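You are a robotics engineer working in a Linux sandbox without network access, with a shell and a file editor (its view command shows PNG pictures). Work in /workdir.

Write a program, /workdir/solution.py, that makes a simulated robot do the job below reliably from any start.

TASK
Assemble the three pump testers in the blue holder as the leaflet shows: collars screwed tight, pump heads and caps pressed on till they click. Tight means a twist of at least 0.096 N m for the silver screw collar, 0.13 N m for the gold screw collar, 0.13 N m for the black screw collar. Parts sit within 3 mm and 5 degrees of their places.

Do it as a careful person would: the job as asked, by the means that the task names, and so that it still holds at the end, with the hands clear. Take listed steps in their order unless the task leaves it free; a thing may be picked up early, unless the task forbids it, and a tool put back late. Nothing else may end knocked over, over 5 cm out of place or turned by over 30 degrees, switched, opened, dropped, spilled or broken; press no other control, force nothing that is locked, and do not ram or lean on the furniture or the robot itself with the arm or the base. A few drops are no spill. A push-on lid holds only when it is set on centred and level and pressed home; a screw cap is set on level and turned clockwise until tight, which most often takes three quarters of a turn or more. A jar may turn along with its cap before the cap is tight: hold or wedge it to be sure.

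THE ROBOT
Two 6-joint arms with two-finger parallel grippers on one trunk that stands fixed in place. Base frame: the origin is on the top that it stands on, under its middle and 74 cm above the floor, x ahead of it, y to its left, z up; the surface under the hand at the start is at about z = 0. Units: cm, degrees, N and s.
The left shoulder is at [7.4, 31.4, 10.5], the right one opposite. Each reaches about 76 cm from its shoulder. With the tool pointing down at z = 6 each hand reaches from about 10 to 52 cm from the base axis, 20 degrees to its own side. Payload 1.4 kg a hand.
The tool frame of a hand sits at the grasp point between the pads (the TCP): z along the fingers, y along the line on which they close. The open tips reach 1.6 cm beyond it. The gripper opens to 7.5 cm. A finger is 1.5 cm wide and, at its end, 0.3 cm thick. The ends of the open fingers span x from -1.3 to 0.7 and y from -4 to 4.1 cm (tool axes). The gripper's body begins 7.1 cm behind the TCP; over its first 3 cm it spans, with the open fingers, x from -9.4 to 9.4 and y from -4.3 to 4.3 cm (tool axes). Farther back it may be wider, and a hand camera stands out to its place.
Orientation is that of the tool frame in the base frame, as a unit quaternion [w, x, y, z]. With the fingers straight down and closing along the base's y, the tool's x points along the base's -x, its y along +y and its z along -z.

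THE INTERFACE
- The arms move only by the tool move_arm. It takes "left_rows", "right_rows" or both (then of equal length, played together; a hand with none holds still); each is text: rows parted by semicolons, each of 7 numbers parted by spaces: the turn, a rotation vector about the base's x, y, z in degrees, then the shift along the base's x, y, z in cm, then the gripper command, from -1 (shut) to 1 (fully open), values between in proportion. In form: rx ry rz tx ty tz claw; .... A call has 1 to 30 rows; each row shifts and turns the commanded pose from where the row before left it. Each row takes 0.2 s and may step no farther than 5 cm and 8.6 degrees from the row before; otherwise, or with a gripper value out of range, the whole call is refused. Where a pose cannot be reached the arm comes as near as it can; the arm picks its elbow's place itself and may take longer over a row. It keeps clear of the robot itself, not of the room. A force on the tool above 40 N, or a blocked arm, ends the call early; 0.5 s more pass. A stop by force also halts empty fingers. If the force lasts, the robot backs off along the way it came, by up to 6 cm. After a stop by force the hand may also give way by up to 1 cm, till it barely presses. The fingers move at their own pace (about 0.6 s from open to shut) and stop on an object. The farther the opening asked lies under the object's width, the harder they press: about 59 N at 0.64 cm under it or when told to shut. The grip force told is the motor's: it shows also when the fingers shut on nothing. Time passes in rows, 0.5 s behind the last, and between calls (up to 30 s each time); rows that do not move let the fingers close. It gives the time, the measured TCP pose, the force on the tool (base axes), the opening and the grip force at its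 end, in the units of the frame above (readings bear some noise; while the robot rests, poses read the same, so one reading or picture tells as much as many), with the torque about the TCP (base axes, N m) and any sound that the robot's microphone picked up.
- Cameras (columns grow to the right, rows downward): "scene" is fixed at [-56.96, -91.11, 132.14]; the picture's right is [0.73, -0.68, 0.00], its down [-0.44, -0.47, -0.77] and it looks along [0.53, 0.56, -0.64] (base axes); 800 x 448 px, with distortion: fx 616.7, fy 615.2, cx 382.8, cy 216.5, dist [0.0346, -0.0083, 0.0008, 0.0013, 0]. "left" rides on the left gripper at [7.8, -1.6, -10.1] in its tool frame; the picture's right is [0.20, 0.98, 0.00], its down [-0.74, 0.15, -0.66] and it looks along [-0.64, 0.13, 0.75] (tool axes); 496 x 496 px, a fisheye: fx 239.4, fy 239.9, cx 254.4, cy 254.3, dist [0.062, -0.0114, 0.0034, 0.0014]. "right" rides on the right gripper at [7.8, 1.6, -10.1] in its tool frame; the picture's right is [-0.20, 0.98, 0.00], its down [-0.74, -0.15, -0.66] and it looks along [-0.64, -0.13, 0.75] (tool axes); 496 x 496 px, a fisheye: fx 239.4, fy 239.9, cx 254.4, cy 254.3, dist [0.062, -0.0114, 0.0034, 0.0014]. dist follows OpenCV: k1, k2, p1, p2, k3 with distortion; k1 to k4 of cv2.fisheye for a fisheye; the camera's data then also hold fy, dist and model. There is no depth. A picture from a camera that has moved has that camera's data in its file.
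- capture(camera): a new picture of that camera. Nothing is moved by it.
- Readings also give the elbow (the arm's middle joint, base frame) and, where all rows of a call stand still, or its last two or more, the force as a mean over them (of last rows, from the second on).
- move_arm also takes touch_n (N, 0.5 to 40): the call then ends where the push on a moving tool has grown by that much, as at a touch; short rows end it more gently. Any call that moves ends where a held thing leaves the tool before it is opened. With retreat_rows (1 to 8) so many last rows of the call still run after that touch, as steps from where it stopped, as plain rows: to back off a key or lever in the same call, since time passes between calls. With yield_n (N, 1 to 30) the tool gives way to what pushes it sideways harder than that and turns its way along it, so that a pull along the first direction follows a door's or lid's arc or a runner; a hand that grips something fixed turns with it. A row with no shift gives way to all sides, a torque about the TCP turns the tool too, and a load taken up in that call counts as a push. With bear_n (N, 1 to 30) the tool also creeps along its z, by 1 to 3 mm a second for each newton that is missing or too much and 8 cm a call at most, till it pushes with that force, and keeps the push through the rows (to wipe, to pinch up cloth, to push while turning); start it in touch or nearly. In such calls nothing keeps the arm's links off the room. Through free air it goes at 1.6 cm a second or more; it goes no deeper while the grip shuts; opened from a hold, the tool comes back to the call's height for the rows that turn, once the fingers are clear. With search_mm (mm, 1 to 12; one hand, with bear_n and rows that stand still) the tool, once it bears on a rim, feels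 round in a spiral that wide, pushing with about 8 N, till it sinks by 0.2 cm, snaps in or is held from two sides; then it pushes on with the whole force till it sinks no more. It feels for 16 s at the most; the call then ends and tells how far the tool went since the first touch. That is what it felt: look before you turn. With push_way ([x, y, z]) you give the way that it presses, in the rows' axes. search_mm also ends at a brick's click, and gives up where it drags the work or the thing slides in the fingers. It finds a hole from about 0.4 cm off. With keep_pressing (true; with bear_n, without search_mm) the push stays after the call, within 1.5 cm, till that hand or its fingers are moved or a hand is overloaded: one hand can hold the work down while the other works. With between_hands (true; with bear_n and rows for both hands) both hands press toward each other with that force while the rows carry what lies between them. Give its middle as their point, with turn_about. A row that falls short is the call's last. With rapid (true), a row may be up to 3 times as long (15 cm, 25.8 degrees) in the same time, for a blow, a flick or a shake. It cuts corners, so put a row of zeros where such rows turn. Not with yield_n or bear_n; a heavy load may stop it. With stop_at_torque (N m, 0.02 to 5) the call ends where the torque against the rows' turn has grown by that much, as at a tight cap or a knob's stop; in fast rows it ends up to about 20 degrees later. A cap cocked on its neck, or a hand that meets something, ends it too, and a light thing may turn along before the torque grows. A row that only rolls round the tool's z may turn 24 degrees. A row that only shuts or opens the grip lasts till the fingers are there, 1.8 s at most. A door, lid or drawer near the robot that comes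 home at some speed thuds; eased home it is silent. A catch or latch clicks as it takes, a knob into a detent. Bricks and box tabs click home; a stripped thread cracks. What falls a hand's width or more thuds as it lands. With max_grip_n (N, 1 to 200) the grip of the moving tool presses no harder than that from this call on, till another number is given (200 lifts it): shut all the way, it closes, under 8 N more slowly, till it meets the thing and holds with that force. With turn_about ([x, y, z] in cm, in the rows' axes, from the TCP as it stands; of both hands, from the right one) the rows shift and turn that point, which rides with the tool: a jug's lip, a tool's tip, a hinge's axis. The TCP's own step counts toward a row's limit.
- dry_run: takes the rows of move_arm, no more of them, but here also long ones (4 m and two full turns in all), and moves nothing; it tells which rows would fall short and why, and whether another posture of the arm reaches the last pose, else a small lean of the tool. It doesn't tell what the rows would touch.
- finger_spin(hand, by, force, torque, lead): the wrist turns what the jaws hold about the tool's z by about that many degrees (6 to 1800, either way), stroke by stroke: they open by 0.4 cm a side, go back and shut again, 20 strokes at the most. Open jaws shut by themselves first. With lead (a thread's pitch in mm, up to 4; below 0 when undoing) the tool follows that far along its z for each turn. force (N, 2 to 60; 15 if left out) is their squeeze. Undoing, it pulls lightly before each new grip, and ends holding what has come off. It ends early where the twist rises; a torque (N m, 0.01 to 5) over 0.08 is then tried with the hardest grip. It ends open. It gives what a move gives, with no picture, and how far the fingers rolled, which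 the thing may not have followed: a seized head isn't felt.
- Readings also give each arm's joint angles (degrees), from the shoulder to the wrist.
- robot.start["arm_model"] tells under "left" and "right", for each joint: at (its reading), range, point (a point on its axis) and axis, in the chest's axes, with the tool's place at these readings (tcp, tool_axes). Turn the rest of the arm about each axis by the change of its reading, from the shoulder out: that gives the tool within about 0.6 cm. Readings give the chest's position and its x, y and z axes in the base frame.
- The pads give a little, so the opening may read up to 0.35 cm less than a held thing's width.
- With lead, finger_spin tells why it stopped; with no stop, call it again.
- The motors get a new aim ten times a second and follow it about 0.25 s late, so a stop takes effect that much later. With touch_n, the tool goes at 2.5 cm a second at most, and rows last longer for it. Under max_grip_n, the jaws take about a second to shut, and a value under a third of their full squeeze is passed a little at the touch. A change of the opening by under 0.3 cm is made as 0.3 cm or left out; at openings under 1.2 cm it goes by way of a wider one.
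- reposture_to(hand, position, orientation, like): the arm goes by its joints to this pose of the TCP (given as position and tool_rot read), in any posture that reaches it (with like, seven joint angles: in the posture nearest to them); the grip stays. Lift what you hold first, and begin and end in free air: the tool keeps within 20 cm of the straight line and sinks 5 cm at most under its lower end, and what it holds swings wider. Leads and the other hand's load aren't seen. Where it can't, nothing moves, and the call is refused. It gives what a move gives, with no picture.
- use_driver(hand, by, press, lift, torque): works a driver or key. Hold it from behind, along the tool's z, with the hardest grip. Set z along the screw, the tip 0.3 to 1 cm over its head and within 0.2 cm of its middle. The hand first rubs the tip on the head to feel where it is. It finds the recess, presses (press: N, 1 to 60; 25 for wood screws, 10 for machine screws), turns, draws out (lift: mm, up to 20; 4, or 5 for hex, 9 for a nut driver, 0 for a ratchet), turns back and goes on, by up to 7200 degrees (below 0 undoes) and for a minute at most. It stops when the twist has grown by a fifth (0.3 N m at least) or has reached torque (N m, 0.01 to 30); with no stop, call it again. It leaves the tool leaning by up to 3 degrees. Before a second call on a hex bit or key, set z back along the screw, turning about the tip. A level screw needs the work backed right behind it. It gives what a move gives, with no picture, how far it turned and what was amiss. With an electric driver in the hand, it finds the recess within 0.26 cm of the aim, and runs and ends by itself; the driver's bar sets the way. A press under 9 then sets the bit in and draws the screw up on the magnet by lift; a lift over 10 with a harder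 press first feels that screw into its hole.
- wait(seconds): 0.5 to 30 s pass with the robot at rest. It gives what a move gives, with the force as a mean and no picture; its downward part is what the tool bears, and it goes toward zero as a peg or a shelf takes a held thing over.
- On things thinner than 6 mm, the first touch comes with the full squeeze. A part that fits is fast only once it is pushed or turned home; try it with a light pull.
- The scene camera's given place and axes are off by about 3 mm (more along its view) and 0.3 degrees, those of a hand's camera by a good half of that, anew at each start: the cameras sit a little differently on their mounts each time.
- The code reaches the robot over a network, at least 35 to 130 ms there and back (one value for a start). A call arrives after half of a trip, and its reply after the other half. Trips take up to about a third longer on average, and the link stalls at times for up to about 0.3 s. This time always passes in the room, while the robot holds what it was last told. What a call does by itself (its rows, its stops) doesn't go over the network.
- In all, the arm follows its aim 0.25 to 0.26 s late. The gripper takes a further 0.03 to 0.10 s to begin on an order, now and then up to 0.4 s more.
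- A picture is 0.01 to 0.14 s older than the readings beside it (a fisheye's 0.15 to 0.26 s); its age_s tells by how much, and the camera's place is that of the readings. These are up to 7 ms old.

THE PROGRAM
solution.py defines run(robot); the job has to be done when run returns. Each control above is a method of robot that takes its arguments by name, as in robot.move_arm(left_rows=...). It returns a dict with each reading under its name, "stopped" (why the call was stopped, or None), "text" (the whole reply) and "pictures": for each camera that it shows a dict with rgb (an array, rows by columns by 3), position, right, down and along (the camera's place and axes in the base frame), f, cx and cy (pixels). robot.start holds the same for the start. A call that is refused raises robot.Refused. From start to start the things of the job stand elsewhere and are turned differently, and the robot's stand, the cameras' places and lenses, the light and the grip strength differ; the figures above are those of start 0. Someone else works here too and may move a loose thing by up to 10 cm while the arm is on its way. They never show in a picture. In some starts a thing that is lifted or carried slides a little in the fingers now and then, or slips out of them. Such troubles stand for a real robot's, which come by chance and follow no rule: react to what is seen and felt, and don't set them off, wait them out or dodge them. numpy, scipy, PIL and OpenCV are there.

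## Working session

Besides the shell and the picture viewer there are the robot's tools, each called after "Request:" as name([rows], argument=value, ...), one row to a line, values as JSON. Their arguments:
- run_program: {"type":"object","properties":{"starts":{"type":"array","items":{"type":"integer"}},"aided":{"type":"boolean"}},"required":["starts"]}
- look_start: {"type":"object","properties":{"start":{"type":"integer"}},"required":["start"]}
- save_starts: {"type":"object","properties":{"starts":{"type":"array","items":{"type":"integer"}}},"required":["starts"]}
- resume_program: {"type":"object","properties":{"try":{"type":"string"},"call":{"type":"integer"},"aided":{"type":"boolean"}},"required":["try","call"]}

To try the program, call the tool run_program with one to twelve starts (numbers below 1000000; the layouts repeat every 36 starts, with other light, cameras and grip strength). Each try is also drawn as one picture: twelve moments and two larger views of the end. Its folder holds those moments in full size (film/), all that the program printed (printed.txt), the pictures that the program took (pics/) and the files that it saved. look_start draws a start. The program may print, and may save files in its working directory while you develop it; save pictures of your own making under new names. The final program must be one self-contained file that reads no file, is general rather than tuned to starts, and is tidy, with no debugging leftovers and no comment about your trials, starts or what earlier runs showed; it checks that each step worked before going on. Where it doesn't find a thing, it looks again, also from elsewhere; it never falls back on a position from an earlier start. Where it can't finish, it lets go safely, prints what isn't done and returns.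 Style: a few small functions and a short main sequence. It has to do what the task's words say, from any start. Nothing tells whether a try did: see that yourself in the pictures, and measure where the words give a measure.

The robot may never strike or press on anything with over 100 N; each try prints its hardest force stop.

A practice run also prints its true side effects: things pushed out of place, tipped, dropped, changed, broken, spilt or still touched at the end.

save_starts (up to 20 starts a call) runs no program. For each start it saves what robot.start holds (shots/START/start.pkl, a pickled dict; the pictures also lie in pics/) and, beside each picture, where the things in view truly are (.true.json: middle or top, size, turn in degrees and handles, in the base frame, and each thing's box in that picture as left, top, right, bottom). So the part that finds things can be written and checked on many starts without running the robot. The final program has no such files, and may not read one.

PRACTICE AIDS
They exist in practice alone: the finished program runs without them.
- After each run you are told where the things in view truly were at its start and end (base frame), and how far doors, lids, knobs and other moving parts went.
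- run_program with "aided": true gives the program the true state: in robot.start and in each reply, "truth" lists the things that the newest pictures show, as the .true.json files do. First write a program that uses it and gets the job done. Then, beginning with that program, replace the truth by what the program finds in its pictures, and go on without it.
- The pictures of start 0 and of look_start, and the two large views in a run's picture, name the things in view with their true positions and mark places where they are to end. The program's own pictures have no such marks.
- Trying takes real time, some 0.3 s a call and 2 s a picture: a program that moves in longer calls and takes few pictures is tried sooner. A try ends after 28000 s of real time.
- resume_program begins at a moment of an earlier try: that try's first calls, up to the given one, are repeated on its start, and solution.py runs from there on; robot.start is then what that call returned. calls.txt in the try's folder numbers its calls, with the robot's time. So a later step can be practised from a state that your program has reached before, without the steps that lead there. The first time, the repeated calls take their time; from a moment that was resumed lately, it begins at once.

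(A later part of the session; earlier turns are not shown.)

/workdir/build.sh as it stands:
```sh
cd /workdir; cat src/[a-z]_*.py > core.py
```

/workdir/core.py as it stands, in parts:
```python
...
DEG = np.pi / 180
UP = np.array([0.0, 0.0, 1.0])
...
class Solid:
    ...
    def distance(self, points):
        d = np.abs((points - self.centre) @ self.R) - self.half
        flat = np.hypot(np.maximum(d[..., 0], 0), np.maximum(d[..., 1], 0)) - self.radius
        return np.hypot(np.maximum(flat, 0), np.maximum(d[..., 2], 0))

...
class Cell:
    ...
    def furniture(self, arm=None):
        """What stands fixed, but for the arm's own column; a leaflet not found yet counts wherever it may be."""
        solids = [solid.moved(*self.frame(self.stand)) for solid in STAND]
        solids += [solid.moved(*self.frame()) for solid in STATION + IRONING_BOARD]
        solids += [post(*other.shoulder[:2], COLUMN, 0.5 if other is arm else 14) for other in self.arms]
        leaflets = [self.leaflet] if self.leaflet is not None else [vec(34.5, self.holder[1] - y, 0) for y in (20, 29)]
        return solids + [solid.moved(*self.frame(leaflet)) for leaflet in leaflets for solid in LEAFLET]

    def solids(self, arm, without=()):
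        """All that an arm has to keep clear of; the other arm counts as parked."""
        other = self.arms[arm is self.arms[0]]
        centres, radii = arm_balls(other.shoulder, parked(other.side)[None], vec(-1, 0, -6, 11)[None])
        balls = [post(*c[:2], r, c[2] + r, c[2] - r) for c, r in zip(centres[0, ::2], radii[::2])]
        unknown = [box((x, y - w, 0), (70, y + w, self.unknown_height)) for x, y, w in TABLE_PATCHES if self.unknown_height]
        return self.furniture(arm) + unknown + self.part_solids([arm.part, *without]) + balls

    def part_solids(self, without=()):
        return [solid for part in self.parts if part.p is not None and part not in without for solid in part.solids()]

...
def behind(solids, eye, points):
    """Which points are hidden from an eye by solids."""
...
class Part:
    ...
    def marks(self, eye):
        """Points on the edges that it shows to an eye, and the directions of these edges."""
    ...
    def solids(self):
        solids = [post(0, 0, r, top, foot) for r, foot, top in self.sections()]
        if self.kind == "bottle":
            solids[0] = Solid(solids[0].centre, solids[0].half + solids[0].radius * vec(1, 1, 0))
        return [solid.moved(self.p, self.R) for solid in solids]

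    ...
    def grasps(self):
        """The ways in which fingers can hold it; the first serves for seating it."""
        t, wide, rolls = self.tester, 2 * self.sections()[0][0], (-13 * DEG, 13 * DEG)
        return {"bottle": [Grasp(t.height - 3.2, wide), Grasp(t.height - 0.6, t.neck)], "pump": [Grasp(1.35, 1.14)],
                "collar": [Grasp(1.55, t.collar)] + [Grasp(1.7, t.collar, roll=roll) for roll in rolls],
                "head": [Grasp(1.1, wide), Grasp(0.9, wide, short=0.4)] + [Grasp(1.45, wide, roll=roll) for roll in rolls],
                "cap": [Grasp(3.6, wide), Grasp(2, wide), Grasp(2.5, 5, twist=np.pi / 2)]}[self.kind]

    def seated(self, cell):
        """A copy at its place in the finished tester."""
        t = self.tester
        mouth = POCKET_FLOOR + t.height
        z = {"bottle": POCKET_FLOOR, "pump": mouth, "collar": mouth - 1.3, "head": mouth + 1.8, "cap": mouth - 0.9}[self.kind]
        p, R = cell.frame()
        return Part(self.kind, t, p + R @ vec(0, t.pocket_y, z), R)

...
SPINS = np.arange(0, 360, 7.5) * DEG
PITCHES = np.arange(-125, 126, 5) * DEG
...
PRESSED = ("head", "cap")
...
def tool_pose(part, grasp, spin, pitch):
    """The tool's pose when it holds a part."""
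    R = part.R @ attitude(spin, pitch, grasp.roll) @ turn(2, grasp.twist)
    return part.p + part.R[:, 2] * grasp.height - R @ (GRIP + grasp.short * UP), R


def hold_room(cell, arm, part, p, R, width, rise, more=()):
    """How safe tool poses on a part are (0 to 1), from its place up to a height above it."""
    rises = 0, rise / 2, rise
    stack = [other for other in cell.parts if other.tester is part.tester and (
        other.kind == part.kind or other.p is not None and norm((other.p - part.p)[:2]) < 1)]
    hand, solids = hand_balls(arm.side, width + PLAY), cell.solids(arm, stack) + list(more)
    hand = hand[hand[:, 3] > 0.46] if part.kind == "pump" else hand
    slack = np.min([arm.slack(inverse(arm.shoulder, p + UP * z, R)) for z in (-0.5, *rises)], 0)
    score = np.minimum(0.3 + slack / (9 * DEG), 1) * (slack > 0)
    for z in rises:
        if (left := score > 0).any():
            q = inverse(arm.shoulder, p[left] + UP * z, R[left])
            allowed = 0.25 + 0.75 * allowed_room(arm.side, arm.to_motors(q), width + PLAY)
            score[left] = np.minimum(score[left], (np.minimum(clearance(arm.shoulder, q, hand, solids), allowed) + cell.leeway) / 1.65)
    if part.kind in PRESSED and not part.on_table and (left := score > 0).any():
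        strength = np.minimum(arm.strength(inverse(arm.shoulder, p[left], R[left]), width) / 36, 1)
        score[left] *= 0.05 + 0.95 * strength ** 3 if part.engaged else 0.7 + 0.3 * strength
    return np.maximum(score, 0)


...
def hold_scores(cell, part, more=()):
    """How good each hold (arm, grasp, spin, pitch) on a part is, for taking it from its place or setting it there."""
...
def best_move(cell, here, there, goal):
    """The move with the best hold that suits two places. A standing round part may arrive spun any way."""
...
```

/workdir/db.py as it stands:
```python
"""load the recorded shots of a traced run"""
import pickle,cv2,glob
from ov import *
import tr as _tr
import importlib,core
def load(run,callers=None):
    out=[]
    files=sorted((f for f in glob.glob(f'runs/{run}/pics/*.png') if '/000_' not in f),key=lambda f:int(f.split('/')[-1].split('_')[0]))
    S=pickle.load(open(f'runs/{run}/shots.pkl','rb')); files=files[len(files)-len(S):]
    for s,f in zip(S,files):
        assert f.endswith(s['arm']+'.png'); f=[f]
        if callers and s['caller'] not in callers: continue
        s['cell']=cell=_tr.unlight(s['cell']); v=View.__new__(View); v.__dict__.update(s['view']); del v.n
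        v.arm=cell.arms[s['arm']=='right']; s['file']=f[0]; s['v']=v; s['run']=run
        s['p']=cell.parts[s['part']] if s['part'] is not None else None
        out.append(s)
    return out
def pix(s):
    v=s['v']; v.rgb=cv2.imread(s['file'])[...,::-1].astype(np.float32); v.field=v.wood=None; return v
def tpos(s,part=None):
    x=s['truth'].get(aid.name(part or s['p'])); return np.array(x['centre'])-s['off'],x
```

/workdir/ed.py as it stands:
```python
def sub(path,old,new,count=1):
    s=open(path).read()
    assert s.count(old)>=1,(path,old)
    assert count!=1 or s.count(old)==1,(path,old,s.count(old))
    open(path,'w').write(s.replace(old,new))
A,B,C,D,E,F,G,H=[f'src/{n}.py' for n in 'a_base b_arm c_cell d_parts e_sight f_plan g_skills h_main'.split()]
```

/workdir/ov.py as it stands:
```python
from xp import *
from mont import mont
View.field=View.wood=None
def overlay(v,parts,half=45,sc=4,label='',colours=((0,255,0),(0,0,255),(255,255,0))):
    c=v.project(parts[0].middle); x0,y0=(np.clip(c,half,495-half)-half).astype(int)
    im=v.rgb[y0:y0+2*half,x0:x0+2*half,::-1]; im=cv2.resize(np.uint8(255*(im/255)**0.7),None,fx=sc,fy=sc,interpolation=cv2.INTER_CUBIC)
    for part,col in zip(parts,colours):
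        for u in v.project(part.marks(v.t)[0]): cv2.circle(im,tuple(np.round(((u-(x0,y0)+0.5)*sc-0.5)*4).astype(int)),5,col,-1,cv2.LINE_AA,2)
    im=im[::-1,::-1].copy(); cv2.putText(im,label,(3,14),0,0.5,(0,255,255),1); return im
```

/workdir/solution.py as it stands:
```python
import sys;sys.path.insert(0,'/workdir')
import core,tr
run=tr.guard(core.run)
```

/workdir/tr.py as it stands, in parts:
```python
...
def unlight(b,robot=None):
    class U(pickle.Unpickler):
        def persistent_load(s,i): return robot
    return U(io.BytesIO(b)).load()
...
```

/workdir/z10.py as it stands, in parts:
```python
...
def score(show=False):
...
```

View /workdir/v/a.png

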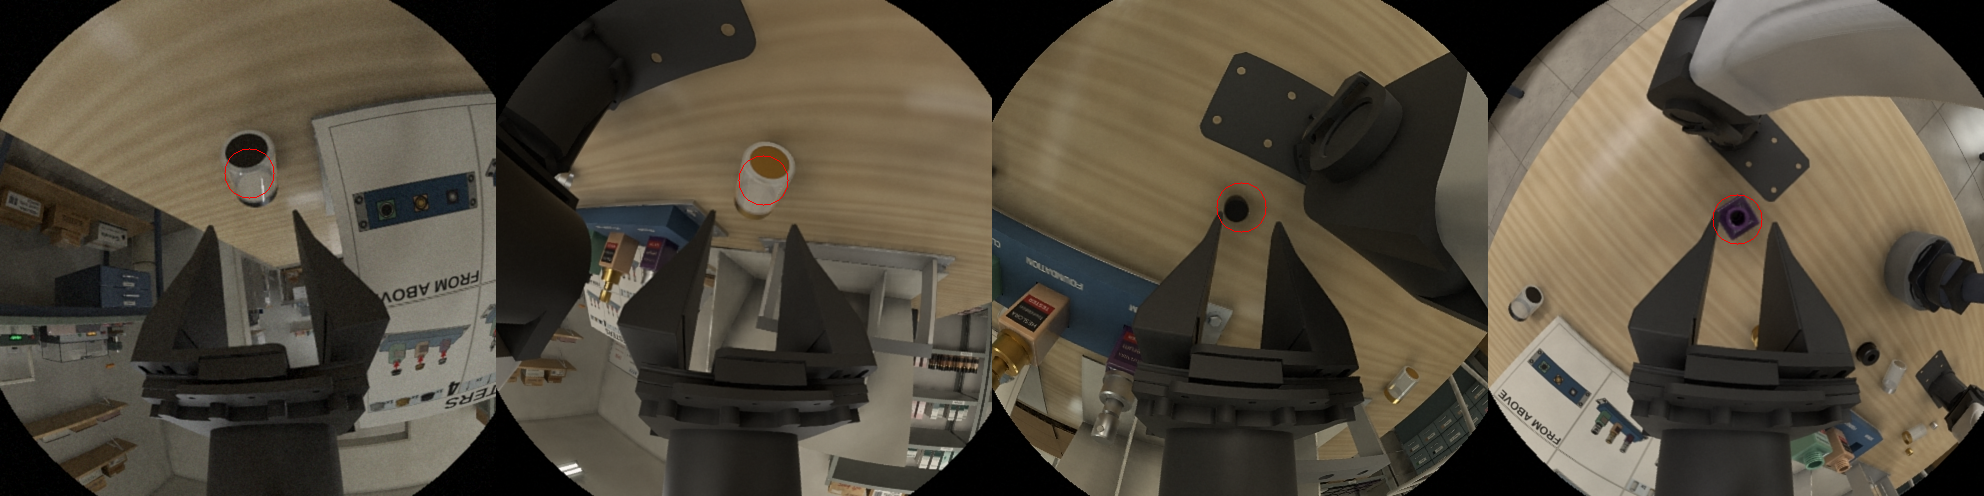

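```bash
cd /workdir && python3 - <<'E'
from ed import *
sub(F,'''    if part.kind in PRESSED and not part.on_table and (left := score > 0).any():
''','''    if part.on_table and (left := score > 0).any():  # the camera should see it from above
        near = [solid for solid in solids if solid.distance(part.middle) < 9]
        score[left] *= 1 - 0.6 * behind(near, part.middle, p[left] + R[left] @ arm.mount[0] + 4 * UP)
    elif part.kind in PRESSED and (left := score > 0).any():
''')
E
sh build.sh; cat > s21.py <<'E'
import db,sys,time,dv
from db import *
import tr
np.set_printoptions(precision=2,suppress=True,linewidth=200)
for run,n in (('041_start112',None),('041_start108',None),('041_start114',None)):
    cks=sorted(int(f.split('_')[-1][:-4]) for f in glob.glob(f'runs/{run}/ck_*.pkl'))
    cell=tr.unlight(dv.load(f'runs/{run}/ck_{cks[0]}.pkl')['cell'])
    testers = [solid for part in cell.parts for solid in part.seated(cell).solids()]
    t=time.time()
    for part in cell.parts:
        if part.on_table: print(run,part,part.middle,'%.2f %.2f'%(hold_scores(cell,part).max(),hold_scores(cell,part,testers).max()))
    print(time.time()-t)
E
python3 s21.py
```

```text
041_start112 serum bottle [17.25  2.96  4.1 ] 1.00 1.00
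041_start112 foundation bottle [22.5  -4.04  4.6 ] 1.00 1.00
041_start112 cleanser bottle [30.25 -5.54  5.3 ] 1.00 1.00
041_start112 serum collar [23.5   2.96  0.9 ] 1.00 0.73
041_start112 foundation collar [ 34.75 -13.54   0.9 ] 1.00 1.00
041_start112 cleanser collar [37.25 11.71  0.9 ] 0.79 0.42
041_start112 serum head [19.75 28.21  0.8 ] 1.00 1.00
041_start112 foundation head [30.5  53.71  0.8 ] 1.00 1.00
041_start112 cleanser head [24.25 58.96  0.8 ] 1.00 1.00
041_start112 serum cap [ 9.75 46.71  1.45] 1.00 1.00
041_start112 foundation cap [19.   50.96  1.59] 1.00 1.00
041_start112 cleanser cap [ 9.5  -8.79  1.75] 0.87 0.87
13.785027265548706
041_start108 serum bottle [ 17.   -18.19   4.1 ] 1.00 1.00
041_start108 foundation bottle [7.5  9.06 4.6 ] 1.00 1.00
041_start108 cleanser bottle [20.5  11.06  5.3 ] 1.00 1.00
041_start108 serum collar [38.5   7.56  0.9 ] 1.00 1.00
041_start108 foundation collar [ 39.   -12.69   0.9 ] 1.00 1.00
041_start108 cleanser collar [26.5  -7.94  0.9 ] 1.00 1.00
041_start108 serum head [16.5  20.56  0.8 ] 1.00 1.00
041_start108 foundation head [14.75 15.56  0.8 ] 1.00 1.00
041_start108 cleanser head [12.5  45.56  0.8 ] 1.00 1.00
041_start108 serum cap [21.75 54.31  1.45] 1.00 1.00
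041_start108 foundation cap [37.   28.81  1.6 ] 0.12 0.00
041_start108 cleanser cap [37.75 17.31  1.74] 0.63 0.05
16.30894684791565
041_start114 serum bottle [26.25 -7.92  4.1 ] 1.00 1.00
041_start114 foundation bottle [ 15.25 -29.42   4.6 ] 0.74 0.74
041_start114 cleanser bottle [ 17.   -11.17   5.3 ] 1.00 1.00
041_start114 serum collar [ 23.   -16.42   0.9 ] 1.00 1.00
041_start114 foundation collar [11.5  16.58  0.9 ] 1.00 1.00
041_start114 cleanser collar [34.   -0.67  0.9 ] 1.00 1.00
041_start114 serum head [32.5  19.08  0.8 ] 0.60 0.54
041_start114 foundation head [17.75 15.58  0.8 ] 1.00 1.00
041_start114 cleanser head [12.5  25.58  0.8 ] 0.58 0.48
041_start114 serum cap [16.    0.58  1.45] 1.00 0.81
041_start114 foundation cap [24.75 56.58  1.6 ] 0.97 0.97
041_start114 cleanser cap [32.5   8.08  1.75] 0.35 0.28
14.996527671813965
```

```bash
cd /workdir && cat > s21.py <<'E'
import db,sys,time,dv
from db import *
import tr
np.set_printoptions(precision=2,suppress=True,linewidth=200)
cell=tr.unlight(dv.load('runs/041_start112/ck_623.pkl')['cell'])
p=[p for p in cell.parts if str(p)=='cleanser collar'][0]
h=hold_scores(cell,p); i=np.unravel_index(h.argmax(),h.shape); print(i,h.max(),SPINS[i[2]]/DEG,PITCHES[i[3]]/DEG)
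m=best_move(cell,h,hold_scores(cell,p.seated(cell)),p.seated(cell)); print(m.score,m.spin/DEG,m.pitch/DEG)
for g,s,pi in ((p.grasps()[i[1]],SPINS[i[2]],PITCHES[i[3]]),(m.grasp,m.spin,m.pitch)):
    P,R=tool_pose(p,g,s,pi); eye=P+R@m.arm.mount[0]+4*UP
    pts=p.marks(eye)[0]; print(eye,(~behind(cell.furniture()+cell.part_solids([p]),eye,pts)).mean())
E
python3 s21.py
```

```text
(np.int64(0), np.int64(1), np.int64(47), np.int64(25)) 0.42304739666364394 352.5 0.0
0.17576086596913784 352.5 10.0
[29.67 13.55 16.76] 0.4266666666666667
[27.57 11.3  15.  ] 0.0
```

```bash
cd /workdir && sh build.sh && cp core.py solution.py && cp core.py final_v1.py && grep -n "open(\|import\|truth" solution.py | head -20
```

```text
7:import re
8:from dataclasses import dataclass, field
9:from itertools import combinations, islice, product
11:import cv2
12:import numpy as np
13:from scipy.ndimage import maximum_filter
14:from scipy.optimize import linear_sum_assignment
15:from scipy.sparse.csgraph import dijkstra
16:from scipy.spatial.transform import Rotation
```

Request:
run_program(starts=[1011,1017,1018,1019,1020,1021,1022,1023,1024,1025,1026,1027])

```text
start 1011: the program ran to its end; ended at 2461 s after 1616 calls; force stops 0; side effects: none; picture: runs/042_start1011/film.png
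truly, at the start (base frame, cm): serum tester bottle middle [5.9, 15.5, 4.1], turned -11.0 degrees; short dip tube pump middle [38.0, 43.0, 8.5], turned -90.0 degrees; foundation tester bottle middle [22.3, -17.3, 4.6], turned -172.0 degrees; medium dip tube pump middle [38.0, 55.0, 8.0], turned -90.0 degrees; cleanser tester bottle middle [14.9, -17.1, 5.3], turned 123.0 degrees; long dip tube pump middle [38.0, 49.0, 7.3], turned -90.0 degrees; silver screw collar middle [39.6, 13.5, 0.9], turned -94.0 degrees; silver pump head middle [23.6, 10.9, 0.8], turned 111.0 degrees; silver rimmed cap middle [28.4, 42.0, 1.4], turned -167.0 degrees; gold screw collar middle [15.1, 10.1, 0.9], turned 37.0 degrees; gold pump head middle [18.1, 20.4, 0.8], turned -29.0 degrees; gold rimmed cap middle [27.8, 58.3, 1.6], turned 63.0 degrees; black screw collar middle [33.0, -7.8, 0.9], turned -10.0 degrees; black pump head middle [20.6, 43.5, 0.8], turned -114.0 degrees; black rimmed cap middle [12.2, 0.8, 1.8], turned -31.0 degrees; tester leaflet middle [53.6, -4.7, 13.3], turned -89.0 degrees
truly, at the end (base frame, cm): serum tester bottle middle [31.6, 26.4, 4.7], turned 90.0 degrees; short dip tube pump middle [31.7, 26.5, 6.5], turned -128.0 degrees; foundation tester bottle middle [31.6, 18.0, 5.2], turned -89.0 degrees; medium dip tube pump middle [31.6, 18.0, 6.9], turned -168.0 degrees; cleanser tester bottle middle [31.6, 9.5, 5.9], turned 90.0 degrees; long dip tube pump middle [31.6, 9.5, 7.6], turned -165.0 degrees; silver screw collar middle [31.6, 26.4, 8.4], turned -73.0 degrees; silver pump head middle [31.7, 26.5, 11.4], turned 155.0 degrees; silver rimmed cap middle [31.6, 26.4, 10.4], turned 119.0 degrees; gold screw collar middle [31.6, 18.0, 9.4],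 turned 107.0 degrees; gold pump head middle [31.6, 18.0, 12.4], turned -19.0 degrees; gold rimmed cap middle [31.6, 18.0, 11.4], turned -168.0 degrees; black screw collar middle [31.6, 9.5, 10.8], turned -9.0 degrees; black pump head middle [31.6, 9.5, 13.8], turned 172.0 degrees; black rimmed cap middle [31.6, 9.5, 12.8], turned -170.0 degrees; carton leaflet middle [50.6, 41.0, 13.3], turned 90.0 degrees
Trying again: the cleanser bottle slipped out of the fingers.
Trying again: the cleanser cap does not click.
Trying again: the foundation cap does not go in.
Trying again: the foundation cap does not click.
All three testers are assembled.

start 1017: the program ran to its end; ended at 2093 s after 1335 calls; force stops 0; side effects: none; picture: runs/042_start1017/film.png
truly, at the start (base frame, cm): short dip tube pump middle [38.0, 13.0, 8.5], turned -90.0 degrees; foundation tester bottle middle [26.5, -46.6, 4.6], turned 152.0 degrees; medium dip tube pump middle [38.0, 25.0, 8.0], turned -90.0 degrees; cleanser tester bottle middle [17.6, -46.5, 5.3], turned 108.0 degrees; long dip tube pump middle [38.0, 19.0, 7.3], turned -90.0 degrees; silver screw collar middle [18.2, -10.5, 0.9], turned -130.0 degrees; silver pump head middle [27.1, 14.5, 0.8], turned -18.0 degrees; silver rimmed cap middle [16.9, 11.5, 1.4], turned -151.0 degrees; gold screw collar middle [15.3, -2.0, 0.9], turned 89.0 degrees; gold pump head middle [23.9, -1.3, 0.8], turned -164.0 degrees; gold rimmed cap middle [20.4, 21.1, 1.6], turned 70.0 degrees; black screw collar middle [39.3, -60.6, 0.9], turned -62.0 degrees; black pump head middle [30.5, 15.7, 0.8], turned 180.0 degrees; black rimmed cap middle [39.1, -28.2, 1.8], turned -28.0 degrees; tester leaflet middle [54.1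, -33.2, 13.3], turned -88.0 degrees; carton leaflet middle [50.6, 11.0, 13.3], turned 90.0 degrees
truly, at the end (base frame, cm): serum tester bottle middle [31.7, -3.5, 4.7], turned 90.0 degrees; short dip tube pump middle [31.6, -3.4, 6.5], turned -107.0 degrees; foundation tester bottle middle [31.7, -11.9, 5.2], turned 90.0 degrees; medium dip tube pump middle [31.7, -11.9, 6.9], turned -147.0 degrees; cleanser tester bottle middle [31.7, -20.5, 5.9], turned 90.0 degrees; long dip tube pump middle [31.7, -20.5, 7.6], turned -151.0 degrees; silver screw collar middle [31.7, -3.5, 8.4], turned -140.0 degrees; silver pump head middle [31.6, -3.4, 11.4], turned -37.0 degrees; silver rimmed cap middle [31.7, -3.5, 10.4], turned -180.0 degrees; gold screw collar middle [31.7, -11.9, 9.4], turned 42.0 degrees; gold pump head middle [31.7, -11.9, 12.4], turned -179.0 degrees; gold rimmed cap middle [31.7, -11.9, 11.4], turned 176.0 degrees; black screw collar middle [31.7, -20.5, 10.8], turned -1.0 degrees; black pump head middle [31.7, -20.5, 13.8], turned 124.0 degrees; tester leaflet middle [54.1, -33.2, 13.3], turned -88.0 degrees
Trying again: the cleanser head is not where it was.
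Trying again: the foundation cap does not click.
All three testers are assembled.

start 1018: the program ran to its end; ended at 1941 s after 1263 calls; force stops 0; side effects: none; picture: runs/042_start1018/film.png
truly, at the start (base frame, cm): serum tester bottle middle [24.1, -26.4, 4.1], turned -158.0 degrees; short dip tube pump middle [38.0, 33.0, 8.5], turned -90.0 degrees; foundation tester bottle middle [9.6, -9.5, 4.6], turned 66.0 degrees; medium dip tube pump middle [38.0, 45.0, 8.0], turned -90.0 degrees; cleanser tester bottle middle [32.4, -36.8, 5.3], turned 13.0 degrees; long dip tube pump middle [38.0, 39.0, 7.3], turned -90.0 degrees; silver screw collar middle [17.6, 2.5, 0.9], turned -120.0 degrees; silver pump head middle [16.4, 15.8, 0.8], turned 91.0 degrees; silver rimmed cap middle [18.5, 36.5, 1.4], turned -140.0 degrees; gold screw collar middle [32.9, -16.0, 0.9], turned 7.0 degrees; gold pump head middle [12.5, 22.6, 0.8], turned -165.0 degrees; gold rimmed cap middle [9.2, 3.5, 1.6], turned 76.0 degrees; black screw collar middle [19.1, -3.2, 0.9], turned -174.0 degrees; black pump head middle [29.6, 42.7, 0.8], turned -31.0 degrees; black rimmed cap middle [24.0, 6.2, 1.8], turned 70.0 degrees; tester leaflet middle [54.7, -14.1, 13.3], turned -88.0 degrees
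truly, at the end (base frame, cm): serum tester bottle middle [31.7, 16.5, 4.7], turned -90.0 degrees; short dip tube pump middle [31.7, 16.5, 6.5], turned -123.0 degrees; foundation tester bottle middle [31.7, 7.9, 5.2], turned 90.0 degrees; medium dip tube pump middle [31.7, 8.0, 6.9], turned -174.0 degrees; cleanser tester bottle middle [31.6, -0.5, 5.9], turned 89.0 degrees; long dip tube pump middle [31.6, -0.5, 7.6], turned -167.0 degrees; silver screw collar middle [31.7, 16.5, 8.4], turned -105.0 degrees; silver pump head middle [31.7, 16.5, 11.4], turned 112.0 degrees; silver rimmed cap middle [31.7, 16.5, 10.4], turned -162.0 degrees; gold screw collar middle [31.7, 7.9, 9.4], turned 36.0 degrees; gold pump head middle [31.7, 8.0, 12.4], turned 45.0 degrees; gold rimmed cap middle [31.7, 7.9, 11.4], turned -162.0 degrees; black screw collar middle [31.6, -0.5, 10.8], turned 170.0 degrees; black pump head middle [31.6, -0.5, 13.8], turned -159.0 degrees; black rimmed cap middle [31.6, -0.5, 12.8], turned -160.0 degrees; carton leaflet middle [50.6, 31.0, 13.3], turned 90.0 degrees
truly, parts that move: brown shipping carton back top flap turns from 90 (shut) to 0 (open) degrees: 0 at the start, 0 to 0 on the way, 0 at the end
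Trying again: the foundation cap does not click.
All three testers are assembled.

start 1019: the program ran to its end; ended at 1821 s after 1140 calls; force stops 0; side effects: none; picture: runs/042_start1019/film.png
truly, at the start (base frame, cm): serum tester bottle middle [27.3, -28.5, 4.1], turned -153.0 degrees; foundation tester bottle middle [36.9, -35.1, 4.6], turned 176.0 degrees; medium dip tube pump middle [38.0, 35.0, 8.0], turned -90.0 degrees; cleanser tester bottle middle [17.2, -34.3, 5.3], turned 176.0 degrees; long dip tube pump middle [38.0, 29.0, 7.3], turned -90.0 degrees; silver screw collar middle [21.6, -24.0, 0.9], turned 168.0 degrees; silver pump head middle [29.9, 38.4, 0.8], turned 80.0 degrees; silver rimmed cap middle [8.8, 4.9, 1.4], turned 167.0 degrees; gold screw collar middle [18.8, 2.8, 0.9], turned 45.0 degrees; gold pump head middle [29.1, 32.0, 0.8], turned -137.0 degrees; gold rimmed cap middle [33.1, 18.8, 1.6], turned -130.0 degrees; black screw collar middle [34.9, -25.4, 0.9], turned -11.0 degrees; black pump head middle [16.6, 10.9, 0.8], turned -87.0 degrees; black rimmed cap middle [20.2, -3.8, 1.8], turned 103.0 degrees; tester leaflet middle [53.4, -25.0, 13.3], turned -90.0 degrees; carton leaflet middle [50.6, 21.0, 13.3], turned 90.0 degrees
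truly, at the end (base frame, cm): serum tester bottle middle [31.7, 6.5, 4.7], turned -90.0 degrees; short dip tube pump middle [31.7, 6.5, 6.5], turned -112.0 degrees; foundation tester bottle middle [31.6, -2.0, 5.2], turned 90.0 degrees; medium dip tube pump middle [31.6, -2.0, 6.9], turned -154.0 degrees; cleanser tester bottle middle [31.6, -10.5, 5.9], turned -91.0 degrees; long dip tube pump middle [31.6, -10.5, 7.6], turned -148.0 degrees; silver screw collar middle [31.7, 6.5, 8.4], turned -175.0 degrees; silver pump head middle [31.7, 6.5, 11.4], turned 10.0 degrees; silver rimmed cap middle [31.7, 6.5, 10.4], turned 159.0 degrees; gold screw collar middle [31.6, -2.0, 9.4], turned 14.0 degrees; gold pump head middle [31.6, -2.0, 12.4], turned -158.0 degrees; gold rimmed cap middle [31.6, -2.0, 11.4], turned 153.0 degrees; black screw collar middle [31.6, -10.5, 10.8], turned 12.0 degrees; black pump head middle [31.6, -10.5, 13.8], turned -101.0 degrees; black rimmed cap middle [31.6, -10.5, 12.8], turned -172.0 degrees; tester leaflet middle [53.4, -25.0, 13.3], turned -90.0 degrees
truly, parts that move: brown shipping carton left top flap turns from 90 (shut) to 0 (open) degrees: 0 at the start, 0 to 0 on the way, 0 at the end; brown shipping carton right top flap turns from 90 (shut) to 0 (open) degrees: -0 at the start, -0 to -0 on the way, -0 at the end; brown shipping carton front top flap turns from 90 (shut) to 0 (open) degrees: 0 at the start, 0 to 0 on the way, 0 at the end
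Trying again: the foundation head is not where it was.
Trying again: the cleanser cap does not click.
Trying again: the foundation cap does not click.
All three testers are assembled.

start 1020: the program ran to its end; ended at 861 s after 579 calls; force stops 0; side effects: none; picture: runs/042_start1020/film.png
truly, at the start (base frame, cm): serum tester bottle middle [19.3, -45.0, 4.1], turned 176.0 degrees; short dip tube pump middle [38.0, 13.0, 8.5], turned -90.0 degrees; foundation tester bottle middle [27.2, -42.2, 4.6], turned -19.0 degrees; medium dip tube pump middle [38.0, 25.0, 8.0], turned -90.0 degrees; cleanser tester bottle middle [25.2, -35.2, 5.3], turned -105.0 degrees; long dip tube pump middle [38.0, 19.0, 7.3], turned -90.0 degrees; silver screw collar middle [22.3, -54.6, 0.9], turned -145.0 degrees; silver pump head middle [5.4, 12.5, 0.8], turned 131.0 degrees; silver rimmed cap middle [18.4, -5.0, 1.4], turned 95.0 degrees; gold screw collar middle [12.7, -13.1, 0.9], turned 50.0 degrees; gold pump head middle [23.7, -0.7, 0.8], turned -24.0 degrees; gold rimmed cap middle [13.1, 5.5, 1.6], turned 156.0 degrees; black screw collar middle [11.3, -50.3, 0.9], turned 26.0 degrees; black pump head middle [20.2, 20.9, 0.8], turned -147.0 degrees; tester leaflet middle [50.0, -34.2, 13.3], turned -86.0 degrees; carton leaflet middle [50.6, 11.0, 13.3], turned 90.0 degrees
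truly, at the end (base frame, cm): serum tester bottle middle [34.3, -48.1, 1.5], turned 124.0 degrees; short dip tube pump middle [38.0, 13.0, 8.5], turned -90.0 degrees; foundation tester bottle middle [31.5, -12.0, 5.2], turned 90.0 degrees; medium dip tube pump middle [38.0, 25.0, 8.0], turned -90.0 degrees; cleanser tester bottle middle [31.7, -20.5, 5.9], turned -90.0 degrees; long dip tube pump middle [38.0, 19.0, 7.3], turned -90.0 degrees; silver screw collar middle [22.3, -54.6, 0.9], turned -145.0 degrees; gold pump head middle [23.7, -0.7, 0.8], turned -24.0 degrees; gold rimmed cap middle [13.1, 5.5, 1.6], turned 156.0 degrees; black screw collar middle [11.3, -50.3, 0.9], turned 26.0 degrees; black pump head middle [20.2, 20.9, 0.8], turned -147.0 degrees; black rimmed cap middle [13.4, -23.0, 1.8], turned 96.0 degrees; tester leaflet middle [50.1, -34.2, 13.3], turned -86.0 degrees
truly, parts that move: brown shipping carton left wall turns from 90 (shut) to 0 (open) degrees: 2 at the start, 2 to 2 on the way, 2 at the end; brown shipping carton back top flap turns from 90 (shut) to 0 (open) degrees: 0 at the start, 0 to 0 on the way, 0 at the end; brown shipping carton left top flap turns from 90 (shut) to 0 (open) degrees: 0 at the start, 0 to 0 on the way, 0 at the end
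Trying again: the serum bottle slipped out of the fingers.
Trying again: the fingers do not hold the serum bottle.
Trying again: the serum bottle lies otherwise than thought.
Trying again: the serum bottle is not where it was.
Stopping: there is no way to take hold of the serum bottle.
Not done: serum bottle, serum pump, foundation pump, cleanser pump, serum collar, foundation collar, cleanser collar, serum head, foundation head, cleanser head, serum cap, foundation cap, cleanser cap

start 1021: the program ran to its end; ended at 1849 s after 1189 calls; force stops 0; side effects: none; picture: runs/042_start1021/film.png
truly, at the start (base frame, cm): serum tester bottle middle [26.4, -6.7, 4.1], turned -16.0 degrees; short dip tube pump middle [38.0, 43.0, 8.5], turned -90.0 degrees; foundation tester bottle middle [18.2, -27.0, 4.6], turned 115.0 degrees; medium dip tube pump middle [38.0, 55.0, 8.0], turned -90.0 degrees; cleanser tester bottle middle [23.7, 9.7, 5.3], turned -36.0 degrees; long dip tube pump middle [38.0, 49.0, 7.3], turned -90.0 degrees; silver screw collar middle [39.6, 12.0, 0.9], turned -109.0 degrees; silver pump head middle [23.6, 31.6, 0.8], turned -81.0 degrees; silver rimmed cap middle [17.9, 33.9, 1.4], turned -51.0 degrees; gold screw collar middle [8.3, -12.3, 0.9], turned 164.0 degrees; gold pump head middle [31.9, 37.1, 0.8], turned -163.0 degrees; gold rimmed cap middle [8.7, 48.8, 1.6], turned -58.0 degrees; black screw collar middle [37.9, 0.8, 0.9], turned 91.0 degrees; black pump head middle [22.0, 16.2, 0.8], turned 166.0 degrees; black rimmed cap middle [19.6, -3.4, 1.8], turned -106.0 degrees; carton leaflet middle [50.6, 41.0, 13.3], turned 90.0 degrees
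truly, at the end (base frame, cm): serum tester bottle middle [31.6, 26.4, 4.7], turned 90.0 degrees; short dip tube pump middle [31.7, 26.4, 6.5], turned -117.0 degrees; foundation tester bottle middle [31.6, 18.0, 5.2], turned 90.0 degrees; medium dip tube pump middle [31.6, 18.0, 6.9], turned -173.0 degrees; cleanser tester bottle middle [31.6, 9.5, 5.9], turned -92.0 degrees; silver screw collar middle [31.6, 26.4, 8.4], turned -90.0 degrees; silver pump head middle [31.7, 26.4, 11.4], turned -85.0 degrees; silver rimmed cap middle [31.6, 26.4, 10.4], turned 157.0 degrees; gold screw collar middle [31.6, 18.0, 9.4], turned -141.0 degrees; gold pump head middle [31.6, 18.0, 12.4], turned -177.0 degrees; gold rimmed cap middle [31.6, 18.0, 11.4], turned -156.0 degrees; black screw collar middle [31.6, 9.5, 10.8], turned 88.0 degrees; black pump head middle [31.6, 9.5, 13.8], turned 159.0 degrees; black rimmed cap middle [31.6, 9.5, 12.8], turned 162.0 degrees; carton leaflet middle [50.6, 41.0, 13.3], turned 90.0 degrees
truly, parts that move: brown shipping carton back top flap turns from 90 (shut) to 0 (open) degrees: 0 at the start, 0 to 0 on the way, 0 at the end
All three testers are assembled.

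start 1022: the program ran to its end; ended at 1774 s after 1151 calls; force stops 0; side effects: none; picture: runs/042_start1022/film.png
truly, at the start (base frame, cm): serum tester bottle middle [40.9, -14.8, 4.1], turned -77.0 degrees; short dip tube pump middle [38.0, 33.0, 8.5], turned -90.0 degrees; foundation tester bottle middle [38.2, -37.6, 4.6], turned -89.0 degrees; medium dip tube pump middle [38.0, 45.0, 8.0], turned -90.0 degrees; cleanser tester bottle middle [30.6, -13.1, 5.3], turned -42.0 degrees; long dip tube pump middle [38.0, 39.0, 7.3], turned -90.0 degrees; silver screw collar middle [20.1, -15.0, 0.9], turned -93.0 degrees; silver pump head middle [20.7, 23.5, 0.8], turned -24.0 degrees; silver rimmed cap middle [19.4, 3.2, 1.4], turned 33.0 degrees; gold screw collar middle [27.2, -29.4, 0.9], turned 114.0 degrees; gold pump head middle [30.6, 55.3, 0.8], turned -65.0 degrees; gold rimmed cap middle [9.9, 14.8, 1.6], turned -94.0 degrees; black screw collar middle [12.2, -2.3, 0.9], turned -93.0 degrees; black pump head middle [20.1, 40.4, 0.8], turned -15.0 degrees; black rimmed cap middle [36.7, -22.5, 1.8], turned 142.0 degrees; tester leaflet middle [54.2, -18.4, 13.3], turned -89.0 degrees
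truly, at the end (base frame, cm): serum tester bottle middle [31.6, 16.5, 4.7], turned -90.0 degrees; short dip tube pump middle [31.6, 16.5, 6.5], turned -119.0 degrees; foundation tester bottle middle [31.7, 8.0, 5.2], turned 90.0 degrees; cleanser tester bottle middle [31.6, -0.5, 5.9], turned -91.0 degrees; silver screw collar middle [31.6, 16.5, 8.4], turned -55.0 degrees; silver pump head middle [31.6, 16.5, 11.4], turned -26.0 degrees; silver rimmed cap middle [31.6, 16.5, 10.4], turned 97.0 degrees; gold screw collar middle [31.7, 8.0, 9.4], turned 150.0 degrees; gold rimmed cap middle [31.7, 8.0, 11.4], turned -179.0 degrees; black screw collar middle [31.6, -0.5, 10.8], turned -160.0 degrees; black rimmed cap middle [31.6, -0.5, 12.8], turned -70.0 degrees; carton leaflet middle [50.6, 31.0, 13.3], turned 90.0 degrees
Trying again: the serum bottle slipped out of the fingers.
Trying again: the cleanser collar is not where it was.
All three testers are assembled.

start 1023: the program ran to its end; ended at 1814 s after 1110 calls; force stops 0; side effects: none; picture: runs/042_start1023/film.png
truly, at the start (base frame, cm): serum tester bottle middle [28.5, -27.0, 4.1], turned 174.0 degrees; short dip tube pump middle [38.0, 38.0, 8.5], turned -90.0 degrees; foundation tester bottle middle [22.8, -17.9, 4.6], turned 14.0 degrees; medium dip tube pump middle [38.0, 50.0, 8.0], turned -90.0 degrees; cleanser tester bottle middle [40.0, 2.7, 5.3], turned 73.0 degrees; long dip tube pump middle [38.0, 44.0, 7.3], turned -90.0 degrees; silver screw collar middle [16.0, 11.2, 0.9], turned 40.0 degrees; silver pump head middle [39.7, 8.7, 0.8], turned -47.0 degrees; silver rimmed cap middle [22.6, 11.7, 1.4], turned -173.0 degrees; gold screw collar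 middle [33.8, -22.1, 0.9], turned 133.0 degrees; gold pump head middle [14.3, 46.4, 0.8], turned 98.0 degrees; gold rimmed cap middle [20.1, 52.5, 1.6], turned 173.0 degrees; black screw collar middle [31.1, -8.0, 0.9], turned 35.0 degrees; black pump head middle [37.5, 15.0, 0.8], turned -63.0 degrees; black rimmed cap middle [10.8, -6.3, 1.8], turned 38.0 degrees; tester leaflet middle [54.5, -11.8, 13.3], turned -89.0 degrees
truly, at the end (base frame, cm): serum tester bottle middle [31.6, 21.4, 4.7], turned -90.0 degrees; short dip tube pump middle [31.7, 21.5, 6.5], turned -137.0 degrees; foundation tester bottle middle [31.6, 13.0, 5.2], turned 90.0 degrees; medium dip tube pump middle [31.6, 13.0, 6.9], turned -175.0 degrees; cleanser tester bottle middle [31.6, 4.4, 5.9], turned 90.0 degrees; long dip tube pump middle [31.6, 4.4, 7.6], turned -173.0 degrees; silver screw collar middle [31.6, 21.4, 8.4], turned 75.0 degrees; silver pump head middle [31.7, 21.5, 11.4], turned -39.0 degrees; silver rimmed cap middle [31.6, 21.4, 10.4], turned 98.0 degrees; gold screw collar middle [31.6, 13.0, 9.4], turned -178.0 degrees; gold pump head middle [31.6, 13.0, 12.4], turned 7.0 degrees; gold rimmed cap middle [31.6, 13.0, 11.4], turned -150.0 degrees; black screw collar middle [31.6, 4.4, 10.8], turned 29.0 degrees; black pump head middle [31.6, 4.4, 13.8], turned 178.0 degrees; black rimmed cap middle [31.6, 4.4, 12.8], turned 180.0 degrees; carton leaflet middle [50.6, 36.0, 13.3], turned 90.0 degrees
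truly, parts that move: brown shipping carton front top flap turns from 90 (shut) to 0 (open) degrees: 0 at the start, 0 to 0 on the way, 0 at the end; brown shipping carton back top flap turns from 90 (shut) to 0 (open) degrees: 0 at the start, 0 to 0 on the way, 0 at the end; brown shipping carton left top flap turns from 90 (shut) to 0 (open) degrees: 0 at the start, 0 to 0 on the way, 0 at the end
All three testers are assembled.

start 1024: the program ran to its end; ended at 2010 s after 1226 calls; force stops 0; side effects: none; picture: runs/042_start1024/film.png
truly, at the start (base frame, cm): serum tester bottle middle [35.6, -19.6, 4.1], turned 179.0 degrees; short dip tube pump middle [38.0, 33.0, 8.5], turned -90.0 degrees; foundation tester bottle middle [36.2, -11.8, 4.6], turned 146.0 degrees; medium dip tube pump middle [38.0, 45.0, 8.0], turned -90.0 degrees; cleanser tester bottle middle [26.9, -35.9, 5.3], turned 127.0 degrees; long dip tube pump middle [38.0, 39.0, 7.3], turned -90.0 degrees; silver screw collar middle [16.9, -1.4, 0.9], turned 164.0 degrees; silver pump head middle [21.4, 44.6, 0.8], turned -108.0 degrees; silver rimmed cap middle [18.8, 19.7, 1.4], turned -168.0 degrees; gold screw collar middle [28.1, -26.6, 0.9], turned 149.0 degrees; gold pump head middle [26.2, 57.2, 0.8], turned 64.0 degrees; gold rimmed cap middle [14.7, 6.4, 1.6], turned -168.0 degrees; black screw collar middle [28.4, -16.3, 0.9], turned -4.0 degrees; black pump head middle [20.1, 8.0, 0.8], turned -163.0 degrees; black rimmed cap middle [37.3, 10.4, 1.8], turned 97.0 degrees; tester leaflet middle [53.0, -14.7, 13.3], turned -88.0 degrees
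truly, at the end (base frame, cm): serum tester bottle middle [31.7, 16.6, 4.7], turned 90.0 degrees; foundation tester bottle middle [31.6, 8.0, 5.2], turned -90.0 degrees; cleanser tester bottle middle [31.6, -0.4, 5.9], turned 90.0 degrees; silver screw collar middle [31.7, 16.6, 8.4], turned -172.0 degrees; silver rimmed cap middle [31.7, 16.6, 10.4], turned -128.0 degrees; gold screw collar middle [31.6, 8.0, 9.4], turned -167.0 degrees; gold pump head middle [31.6, 8.1, 12.4], turned -25.0 degrees; gold rimmed cap middle [31.6, 8.0, 11.4], turned -161.0 degrees; black screw collar middle [31.6, -0.4, 10.8], turned 14.0 degrees; black pump head middle [31.6, -0.5, 13.8], turned -148.0 degrees; black rimmed cap middle [31.6, -0.4, 12.8], turned 0.0 degrees; carton leaflet middle [50.6, 31.0, 13.3], turned 90.0 degrees
truly, parts that move: brown shipping carton back top flap turns from 90 (shut) to 0 (open) degrees: 0 at the start, 0 to 0 on the way, 0 at the end
Trying again: the cleanser cap is not where it was.
All three testers are assembled.

start 1025: the program ran to its end; ended at 531 s after 395 calls; force stops 0; side effects: none; picture: runs/042_start1025/film.png
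truly, at the start (base frame, cm): serum tester bottle middle [19.9, -22.6, 4.1], turned 12.0 degrees; short dip tube pump middle [38.0, 23.0, 8.5], turned -90.0 degrees; foundation tester bottle middle [39.4, -8.6, 4.6], turned -149.0 degrees; medium dip tube pump middle [38.0, 35.0, 8.0], turned -90.0 degrees; cleanser tester bottle middle [27.7, -21.7, 5.3], turned -37.0 degrees; long dip tube pump middle [38.0, 29.0, 7.3], turned -90.0 degrees; silver screw collar middle [20.9, -44.1, 0.9], turned 148.0 degrees; silver pump head middle [13.3, 0.7, 0.8], turned 92.0 degrees; silver rimmed cap middle [10.5, 9.2, 1.4], turned -15.0 degrees; gold screw collar middle [17.6, -3.9, 0.9], turned -85.0 degrees; gold pump head middle [29.8, 21.4, 0.8], turned 117.0 degrees; gold rimmed cap middle [19.5, 31.0, 1.6], turned 8.0 degrees; black screw collar middle [29.2, -28.0, 0.9], turned -9.0 degrees; black pump head middle [31.8, 17.5, 0.8], turned -76.0 degrees; black rimmed cap middle [19.7, 3.3, 1.8], turned -38.0 degrees; tester leaflet middle [54.5, -28.7, 13.3], turned -88.0 degrees
truly, at the end (base frame, cm): serum tester bottle middle [21.4, -14.4, 1.5], turned 0.0 degrees; short dip tube pump middle [38.0, 23.0, 8.5], turned -90.0 degrees; foundation tester bottle middle [31.6, -2.1, 5.2], turned -90.0 degrees; medium dip tube pump middle [38.0, 35.0, 8.0], turned -90.0 degrees; cleanser tester bottle middle [31.6, -10.5, 5.9], turned -89.0 degrees; long dip tube pump middle [38.0, 29.0, 7.3], turned -90.0 degrees; silver screw collar middle [20.9, -44.1, 0.9], turned 148.0 degrees; silver pump head middle [13.3, 0.7, 0.8], turned 92.0 degrees; silver rimmed cap middle [10.5, 9.2, 1.4], turned -15.0 degrees; gold screw collar middle [17.6, -3.9, 0.9], turned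 -85.0 degrees; gold pump head middle [29.8, 21.4, 0.8], turned 117.0 degrees; gold rimmed cap middle [19.5, 31.0, 1.6], turned 8.0 degrees; black screw collar middle [29.2, -28.0, 0.9], turned -9.0 degrees; black pump head middle [31.8, 17.5, 0.8], turned -76.0 degrees; black rimmed cap middle [19.7, 3.3, 1.8], turned -38.0 degrees; tester leaflet middle [54.5, -28.7, 13.3], turned -88.0 degrees
Trying again: the serum bottle slipped out of the fingers.
Stopping: the serum bottle is not to be found.
Not done: serum bottle, serum pump, foundation pump, cleanser pump, serum collar, foundation collar, cleanser collar, serum head, foundation head, cleanser head, serum cap, foundation cap, cleanser cap

start 1026: the program ran to its end; ended at 2042 s after 1303 calls; force stops 0; side effects: none; picture: runs/042_start1026/film.png
truly, at the start (base frame, cm): serum tester bottle middle [11.3, -8.7, 4.1], turned -57.0 degrees; short dip tube pump middle [38.0, 43.0, 8.5], turned -90.0 degrees; foundation tester bottle middle [32.7, -35.1, 4.6], turned -17.0 degrees; medium dip tube pump middle [38.0, 55.0, 8.0], turned -90.0 degrees; cleanser tester bottle middle [31.9, -14.2, 5.3], turned -167.0 degrees; long dip tube pump middle [38.0, 49.0, 7.3], turned -90.0 degrees; silver screw collar middle [24.4, 9.0, 0.9], turned 127.0 degrees; silver pump head middle [23.9, 27.0, 0.8], turned 106.0 degrees; silver rimmed cap middle [14.0, 41.4, 1.4], turned -117.0 degrees; gold screw collar middle [36.9, -2.4, 0.9], turned -7.0 degrees; gold pump head middle [27.1, 38.3, 0.8], turned -128.0 degrees; gold rimmed cap middle [29.9, 46.6, 1.6], turned -66.0 degrees; black screw collar middle [28.5, -26.2, 0.9], turned 126.0 degrees; black pump head middle [38.5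, 12.8, 0.8], turned 175.0 degrees; black rimmed cap middle [11.6, 3.1, 1.8], turned 142.0 degrees; tester leaflet middle [54.0, -3.3, 13.3], turned -92.0 degrees
truly, at the end (base frame, cm): serum tester bottle middle [31.6, 26.6, 4.7], turned 90.0 degrees; short dip tube pump middle [31.7, 26.5, 6.5], turned -150.0 degrees; foundation tester bottle middle [31.6, 18.0, 5.2], turned 91.0 degrees; medium dip tube pump middle [31.6, 17.9, 6.9], turned -170.0 degrees; cleanser tester bottle middle [31.6, 9.5, 5.9], turned -91.0 degrees; long dip tube pump middle [31.6, 9.5, 7.6], turned -171.0 degrees; silver screw collar middle [31.6, 26.6, 8.4], turned 172.0 degrees; silver pump head middle [31.7, 26.5, 11.4], turned 113.0 degrees; silver rimmed cap middle [31.6, 26.6, 10.4], turned 177.0 degrees; gold screw collar middle [31.6, 18.0, 9.4], turned 12.0 degrees; gold pump head middle [31.6, 17.9, 12.4], turned -176.0 degrees; gold rimmed cap middle [31.6, 18.0, 11.4], turned 99.0 degrees; black screw collar middle [31.6, 9.5, 10.8], turned 162.0 degrees; black pump head middle [31.6, 9.5, 13.8], turned 162.0 degrees; black rimmed cap middle [31.6, 9.5, 12.8], turned -173.0 degrees; carton leaflet middle [50.6, 41.0, 13.3], turned 90.0 degrees
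Trying again: the cleanser collar is not where it was.
Trying again: the serum cap lies otherwise than thought.
Trying again: the serum cap does not click.
All three testers are assembled.

start 1027: the program ran to its end; ended at 1864 s after 1109 calls; force stops 0; side effects: none; picture: runs/042_start1027/film.png
truly, at the start (base frame, cm): serum tester bottle middle [21.0, -18.0, 4.1], turned -156.0 degrees; short dip tube pump middle [38.0, 38.0, 8.5], turned -90.0 degrees; foundation tester bottle middle [33.9, -39.7, 4.6], turned 45.0 degrees; medium dip tube pump middle [38.0, 50.0, 8.0], turned -90.0 degrees; cleanser tester bottle middle [31.0, -15.8, 5.3], turned -156.0 degrees; long dip tube pump middle [38.0, 44.0, 7.3], turned -90.0 degrees; silver screw collar middle [10.7, -9.3, 0.9], turned -125.0 degrees; silver pump head middle [29.2, 32.5, 0.8], turned 1.0 degrees; silver rimmed cap middle [16.9, 9.5, 1.4], turned 87.0 degrees; gold screw collar middle [27.9, -22.4, 0.9], turned 170.0 degrees; gold pump head middle [22.6, 34.9, 0.8], turned 28.0 degrees; gold rimmed cap middle [15.0, 16.7, 1.6], turned -100.0 degrees; black screw collar middle [13.9, 0.2, 0.9], turned 141.0 degrees; black pump head middle [19.5, 24.1, 0.8], turned 162.0 degrees; black rimmed cap middle [34.2, -28.4, 1.8], turned 40.0 degrees; tester leaflet middle [53.4, -10.0, 13.3], turned -90.0 degrees
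truly, at the end (base frame, cm): serum tester bottle middle [31.7, 21.5, 4.7], turned -90.0 degrees; short dip tube pump middle [31.6, 21.5, 6.5], turned -142.0 degrees; foundation tester bottle middle [31.6, 13.0, 5.2], turned 89.0 degrees; medium dip tube pump middle [31.6, 13.0, 6.9], turned 175.0 degrees; cleanser tester bottle middle [31.6, 4.5, 5.9], turned -89.0 degrees; long dip tube pump middle [31.6, 4.5, 7.6], turned -170.0 degrees; silver screw collar middle [31.7, 21.5, 8.4], turned -57.0 degrees; silver pump head middle [31.6, 21.5, 11.4], turned -8.0 degrees; silver rimmed cap middle [31.7, 21.5, 10.4], turned -142.0 degrees; gold screw collar middle [31.6, 13.0, 9.4], turned 176.0 degrees; gold pump head middle [31.6, 13.0, 12.4], turned -30.0 degrees; gold rimmed cap middle [31.6, 13.0, 11.4], turned -160.0 degrees; black screw collar middle [31.6, 4.5, 10.8], turned 172.0 degrees; black pump head middle [31.6, 4.5, 13.8], turned 134.0 degrees; black rimmed cap middle [31.6, 4.5, 12.8], turned -71.0 degrees; carton leaflet middle [50.6, 36.0, 13.3], turned 90.0 degrees
Trying again: the cleanser cap does not click.
All three testers are assembled.
```

```bash
cd /workdir; for s in 1011 1020 1022 1025; do echo == $s; ls runs/042_start$s | tr '\n' ' '; ls runs/042_start$s/pics | wc -l; done; head -c 1500 runs/042_start1025/calls.txt; echo; grep -n -i "left the\|slip\|thud" runs/042_start10*/calls.txt | cut -c1-300 | head -20
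```

```text
== 1011
calls.txt film film.png pics printed.txt solution.py 310
== 1020
calls.txt film film.png pics printed.txt solution.py 236
== 1022
calls.txt film film.png pics printed.txt solution.py 278
== 1025
calls.txt film film.png pics printed.txt solution.py 172
1 1.6 s move_arm
2 3.4 s move_arm
3 5.3 s move_arm
4 6.4 s wait
5 6.5 s capture
6 8.4 s move_arm
7 9.5 s wait
8 9.6 s capture
9 12.9 s move_arm
10 16.3 s move_arm
11 16.6 s dry_run
12 20.8 s move_arm
13 21.9 s wait
14 21.9 s capture
15 22.3 s dry_run
16 25.5 s move_arm
17 26.5 s wait
18 26.6 s capture
19 27.0 s dry_run
20 29.8 s move_arm
21 30.8 s wait
22 30.9 s capture
23 31.3 s dry_run
24 33.3 s move_arm
25 34.3 s wait
26 34.4 s capture
27 34.8 s dry_run
28 37.0 s move_arm
29 38.0 s wait
30 38.1 s capture
31 38.5 s dry_run
32 40.7 s move_arm
33 41.8 s wait
34 41.8 s capture
35 42.7 s dry_run
36 46.3 s move_arm
37 47.4 s wait
38 47.4 s capture
39 47.6 s dry_run
40 51.6 s move_arm
41 52.6 s wait
42 52.7 s capture
43 52.9 s dry_run
44 55.0 s move_arm
45 56.1 s wait
46 56.2 s capture
47 56.4 s dry_run
48 58.3 s move_arm
49 59.4 s wait
50 59.5 s capture
51 59.6 s dry_run
52 62.4 s move_arm
53 63.5 s wait
54 63.5 s capture
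55 63.8 s dry_run
56 66.3 s move_arm
57 67.4 s wait
58 67.5 s capture
59 67.7 s dry_run
60 70.2 s move_arm
61 71.3 s wait
62 71.4 s capture
63 71.6 s dry_run
64 73.2 s move_arm
65 74.2 s wait
66 74.3 s capture
67 74.5 s dry_run
68 77.7 s move_arm
69 77.8 s dry_run
70 81.8 s move_arm
71 82.9 s wait
72 82.9 s capture
73 83.4 s dry_run
74 86.3 s move_arm
75 87.4 s wait
76 87.5 s capture
77 87.9 s dry_run
78 90.3 s move_arm
79 91.3 s wait
80 91.4 s capture
81 91.8 s dry_run
82 93.4 s move_arm
83 94.5 s wait
84 94.5 s capture
85 95.0 s dry_run
86 97.4 s move_arm
87 
```

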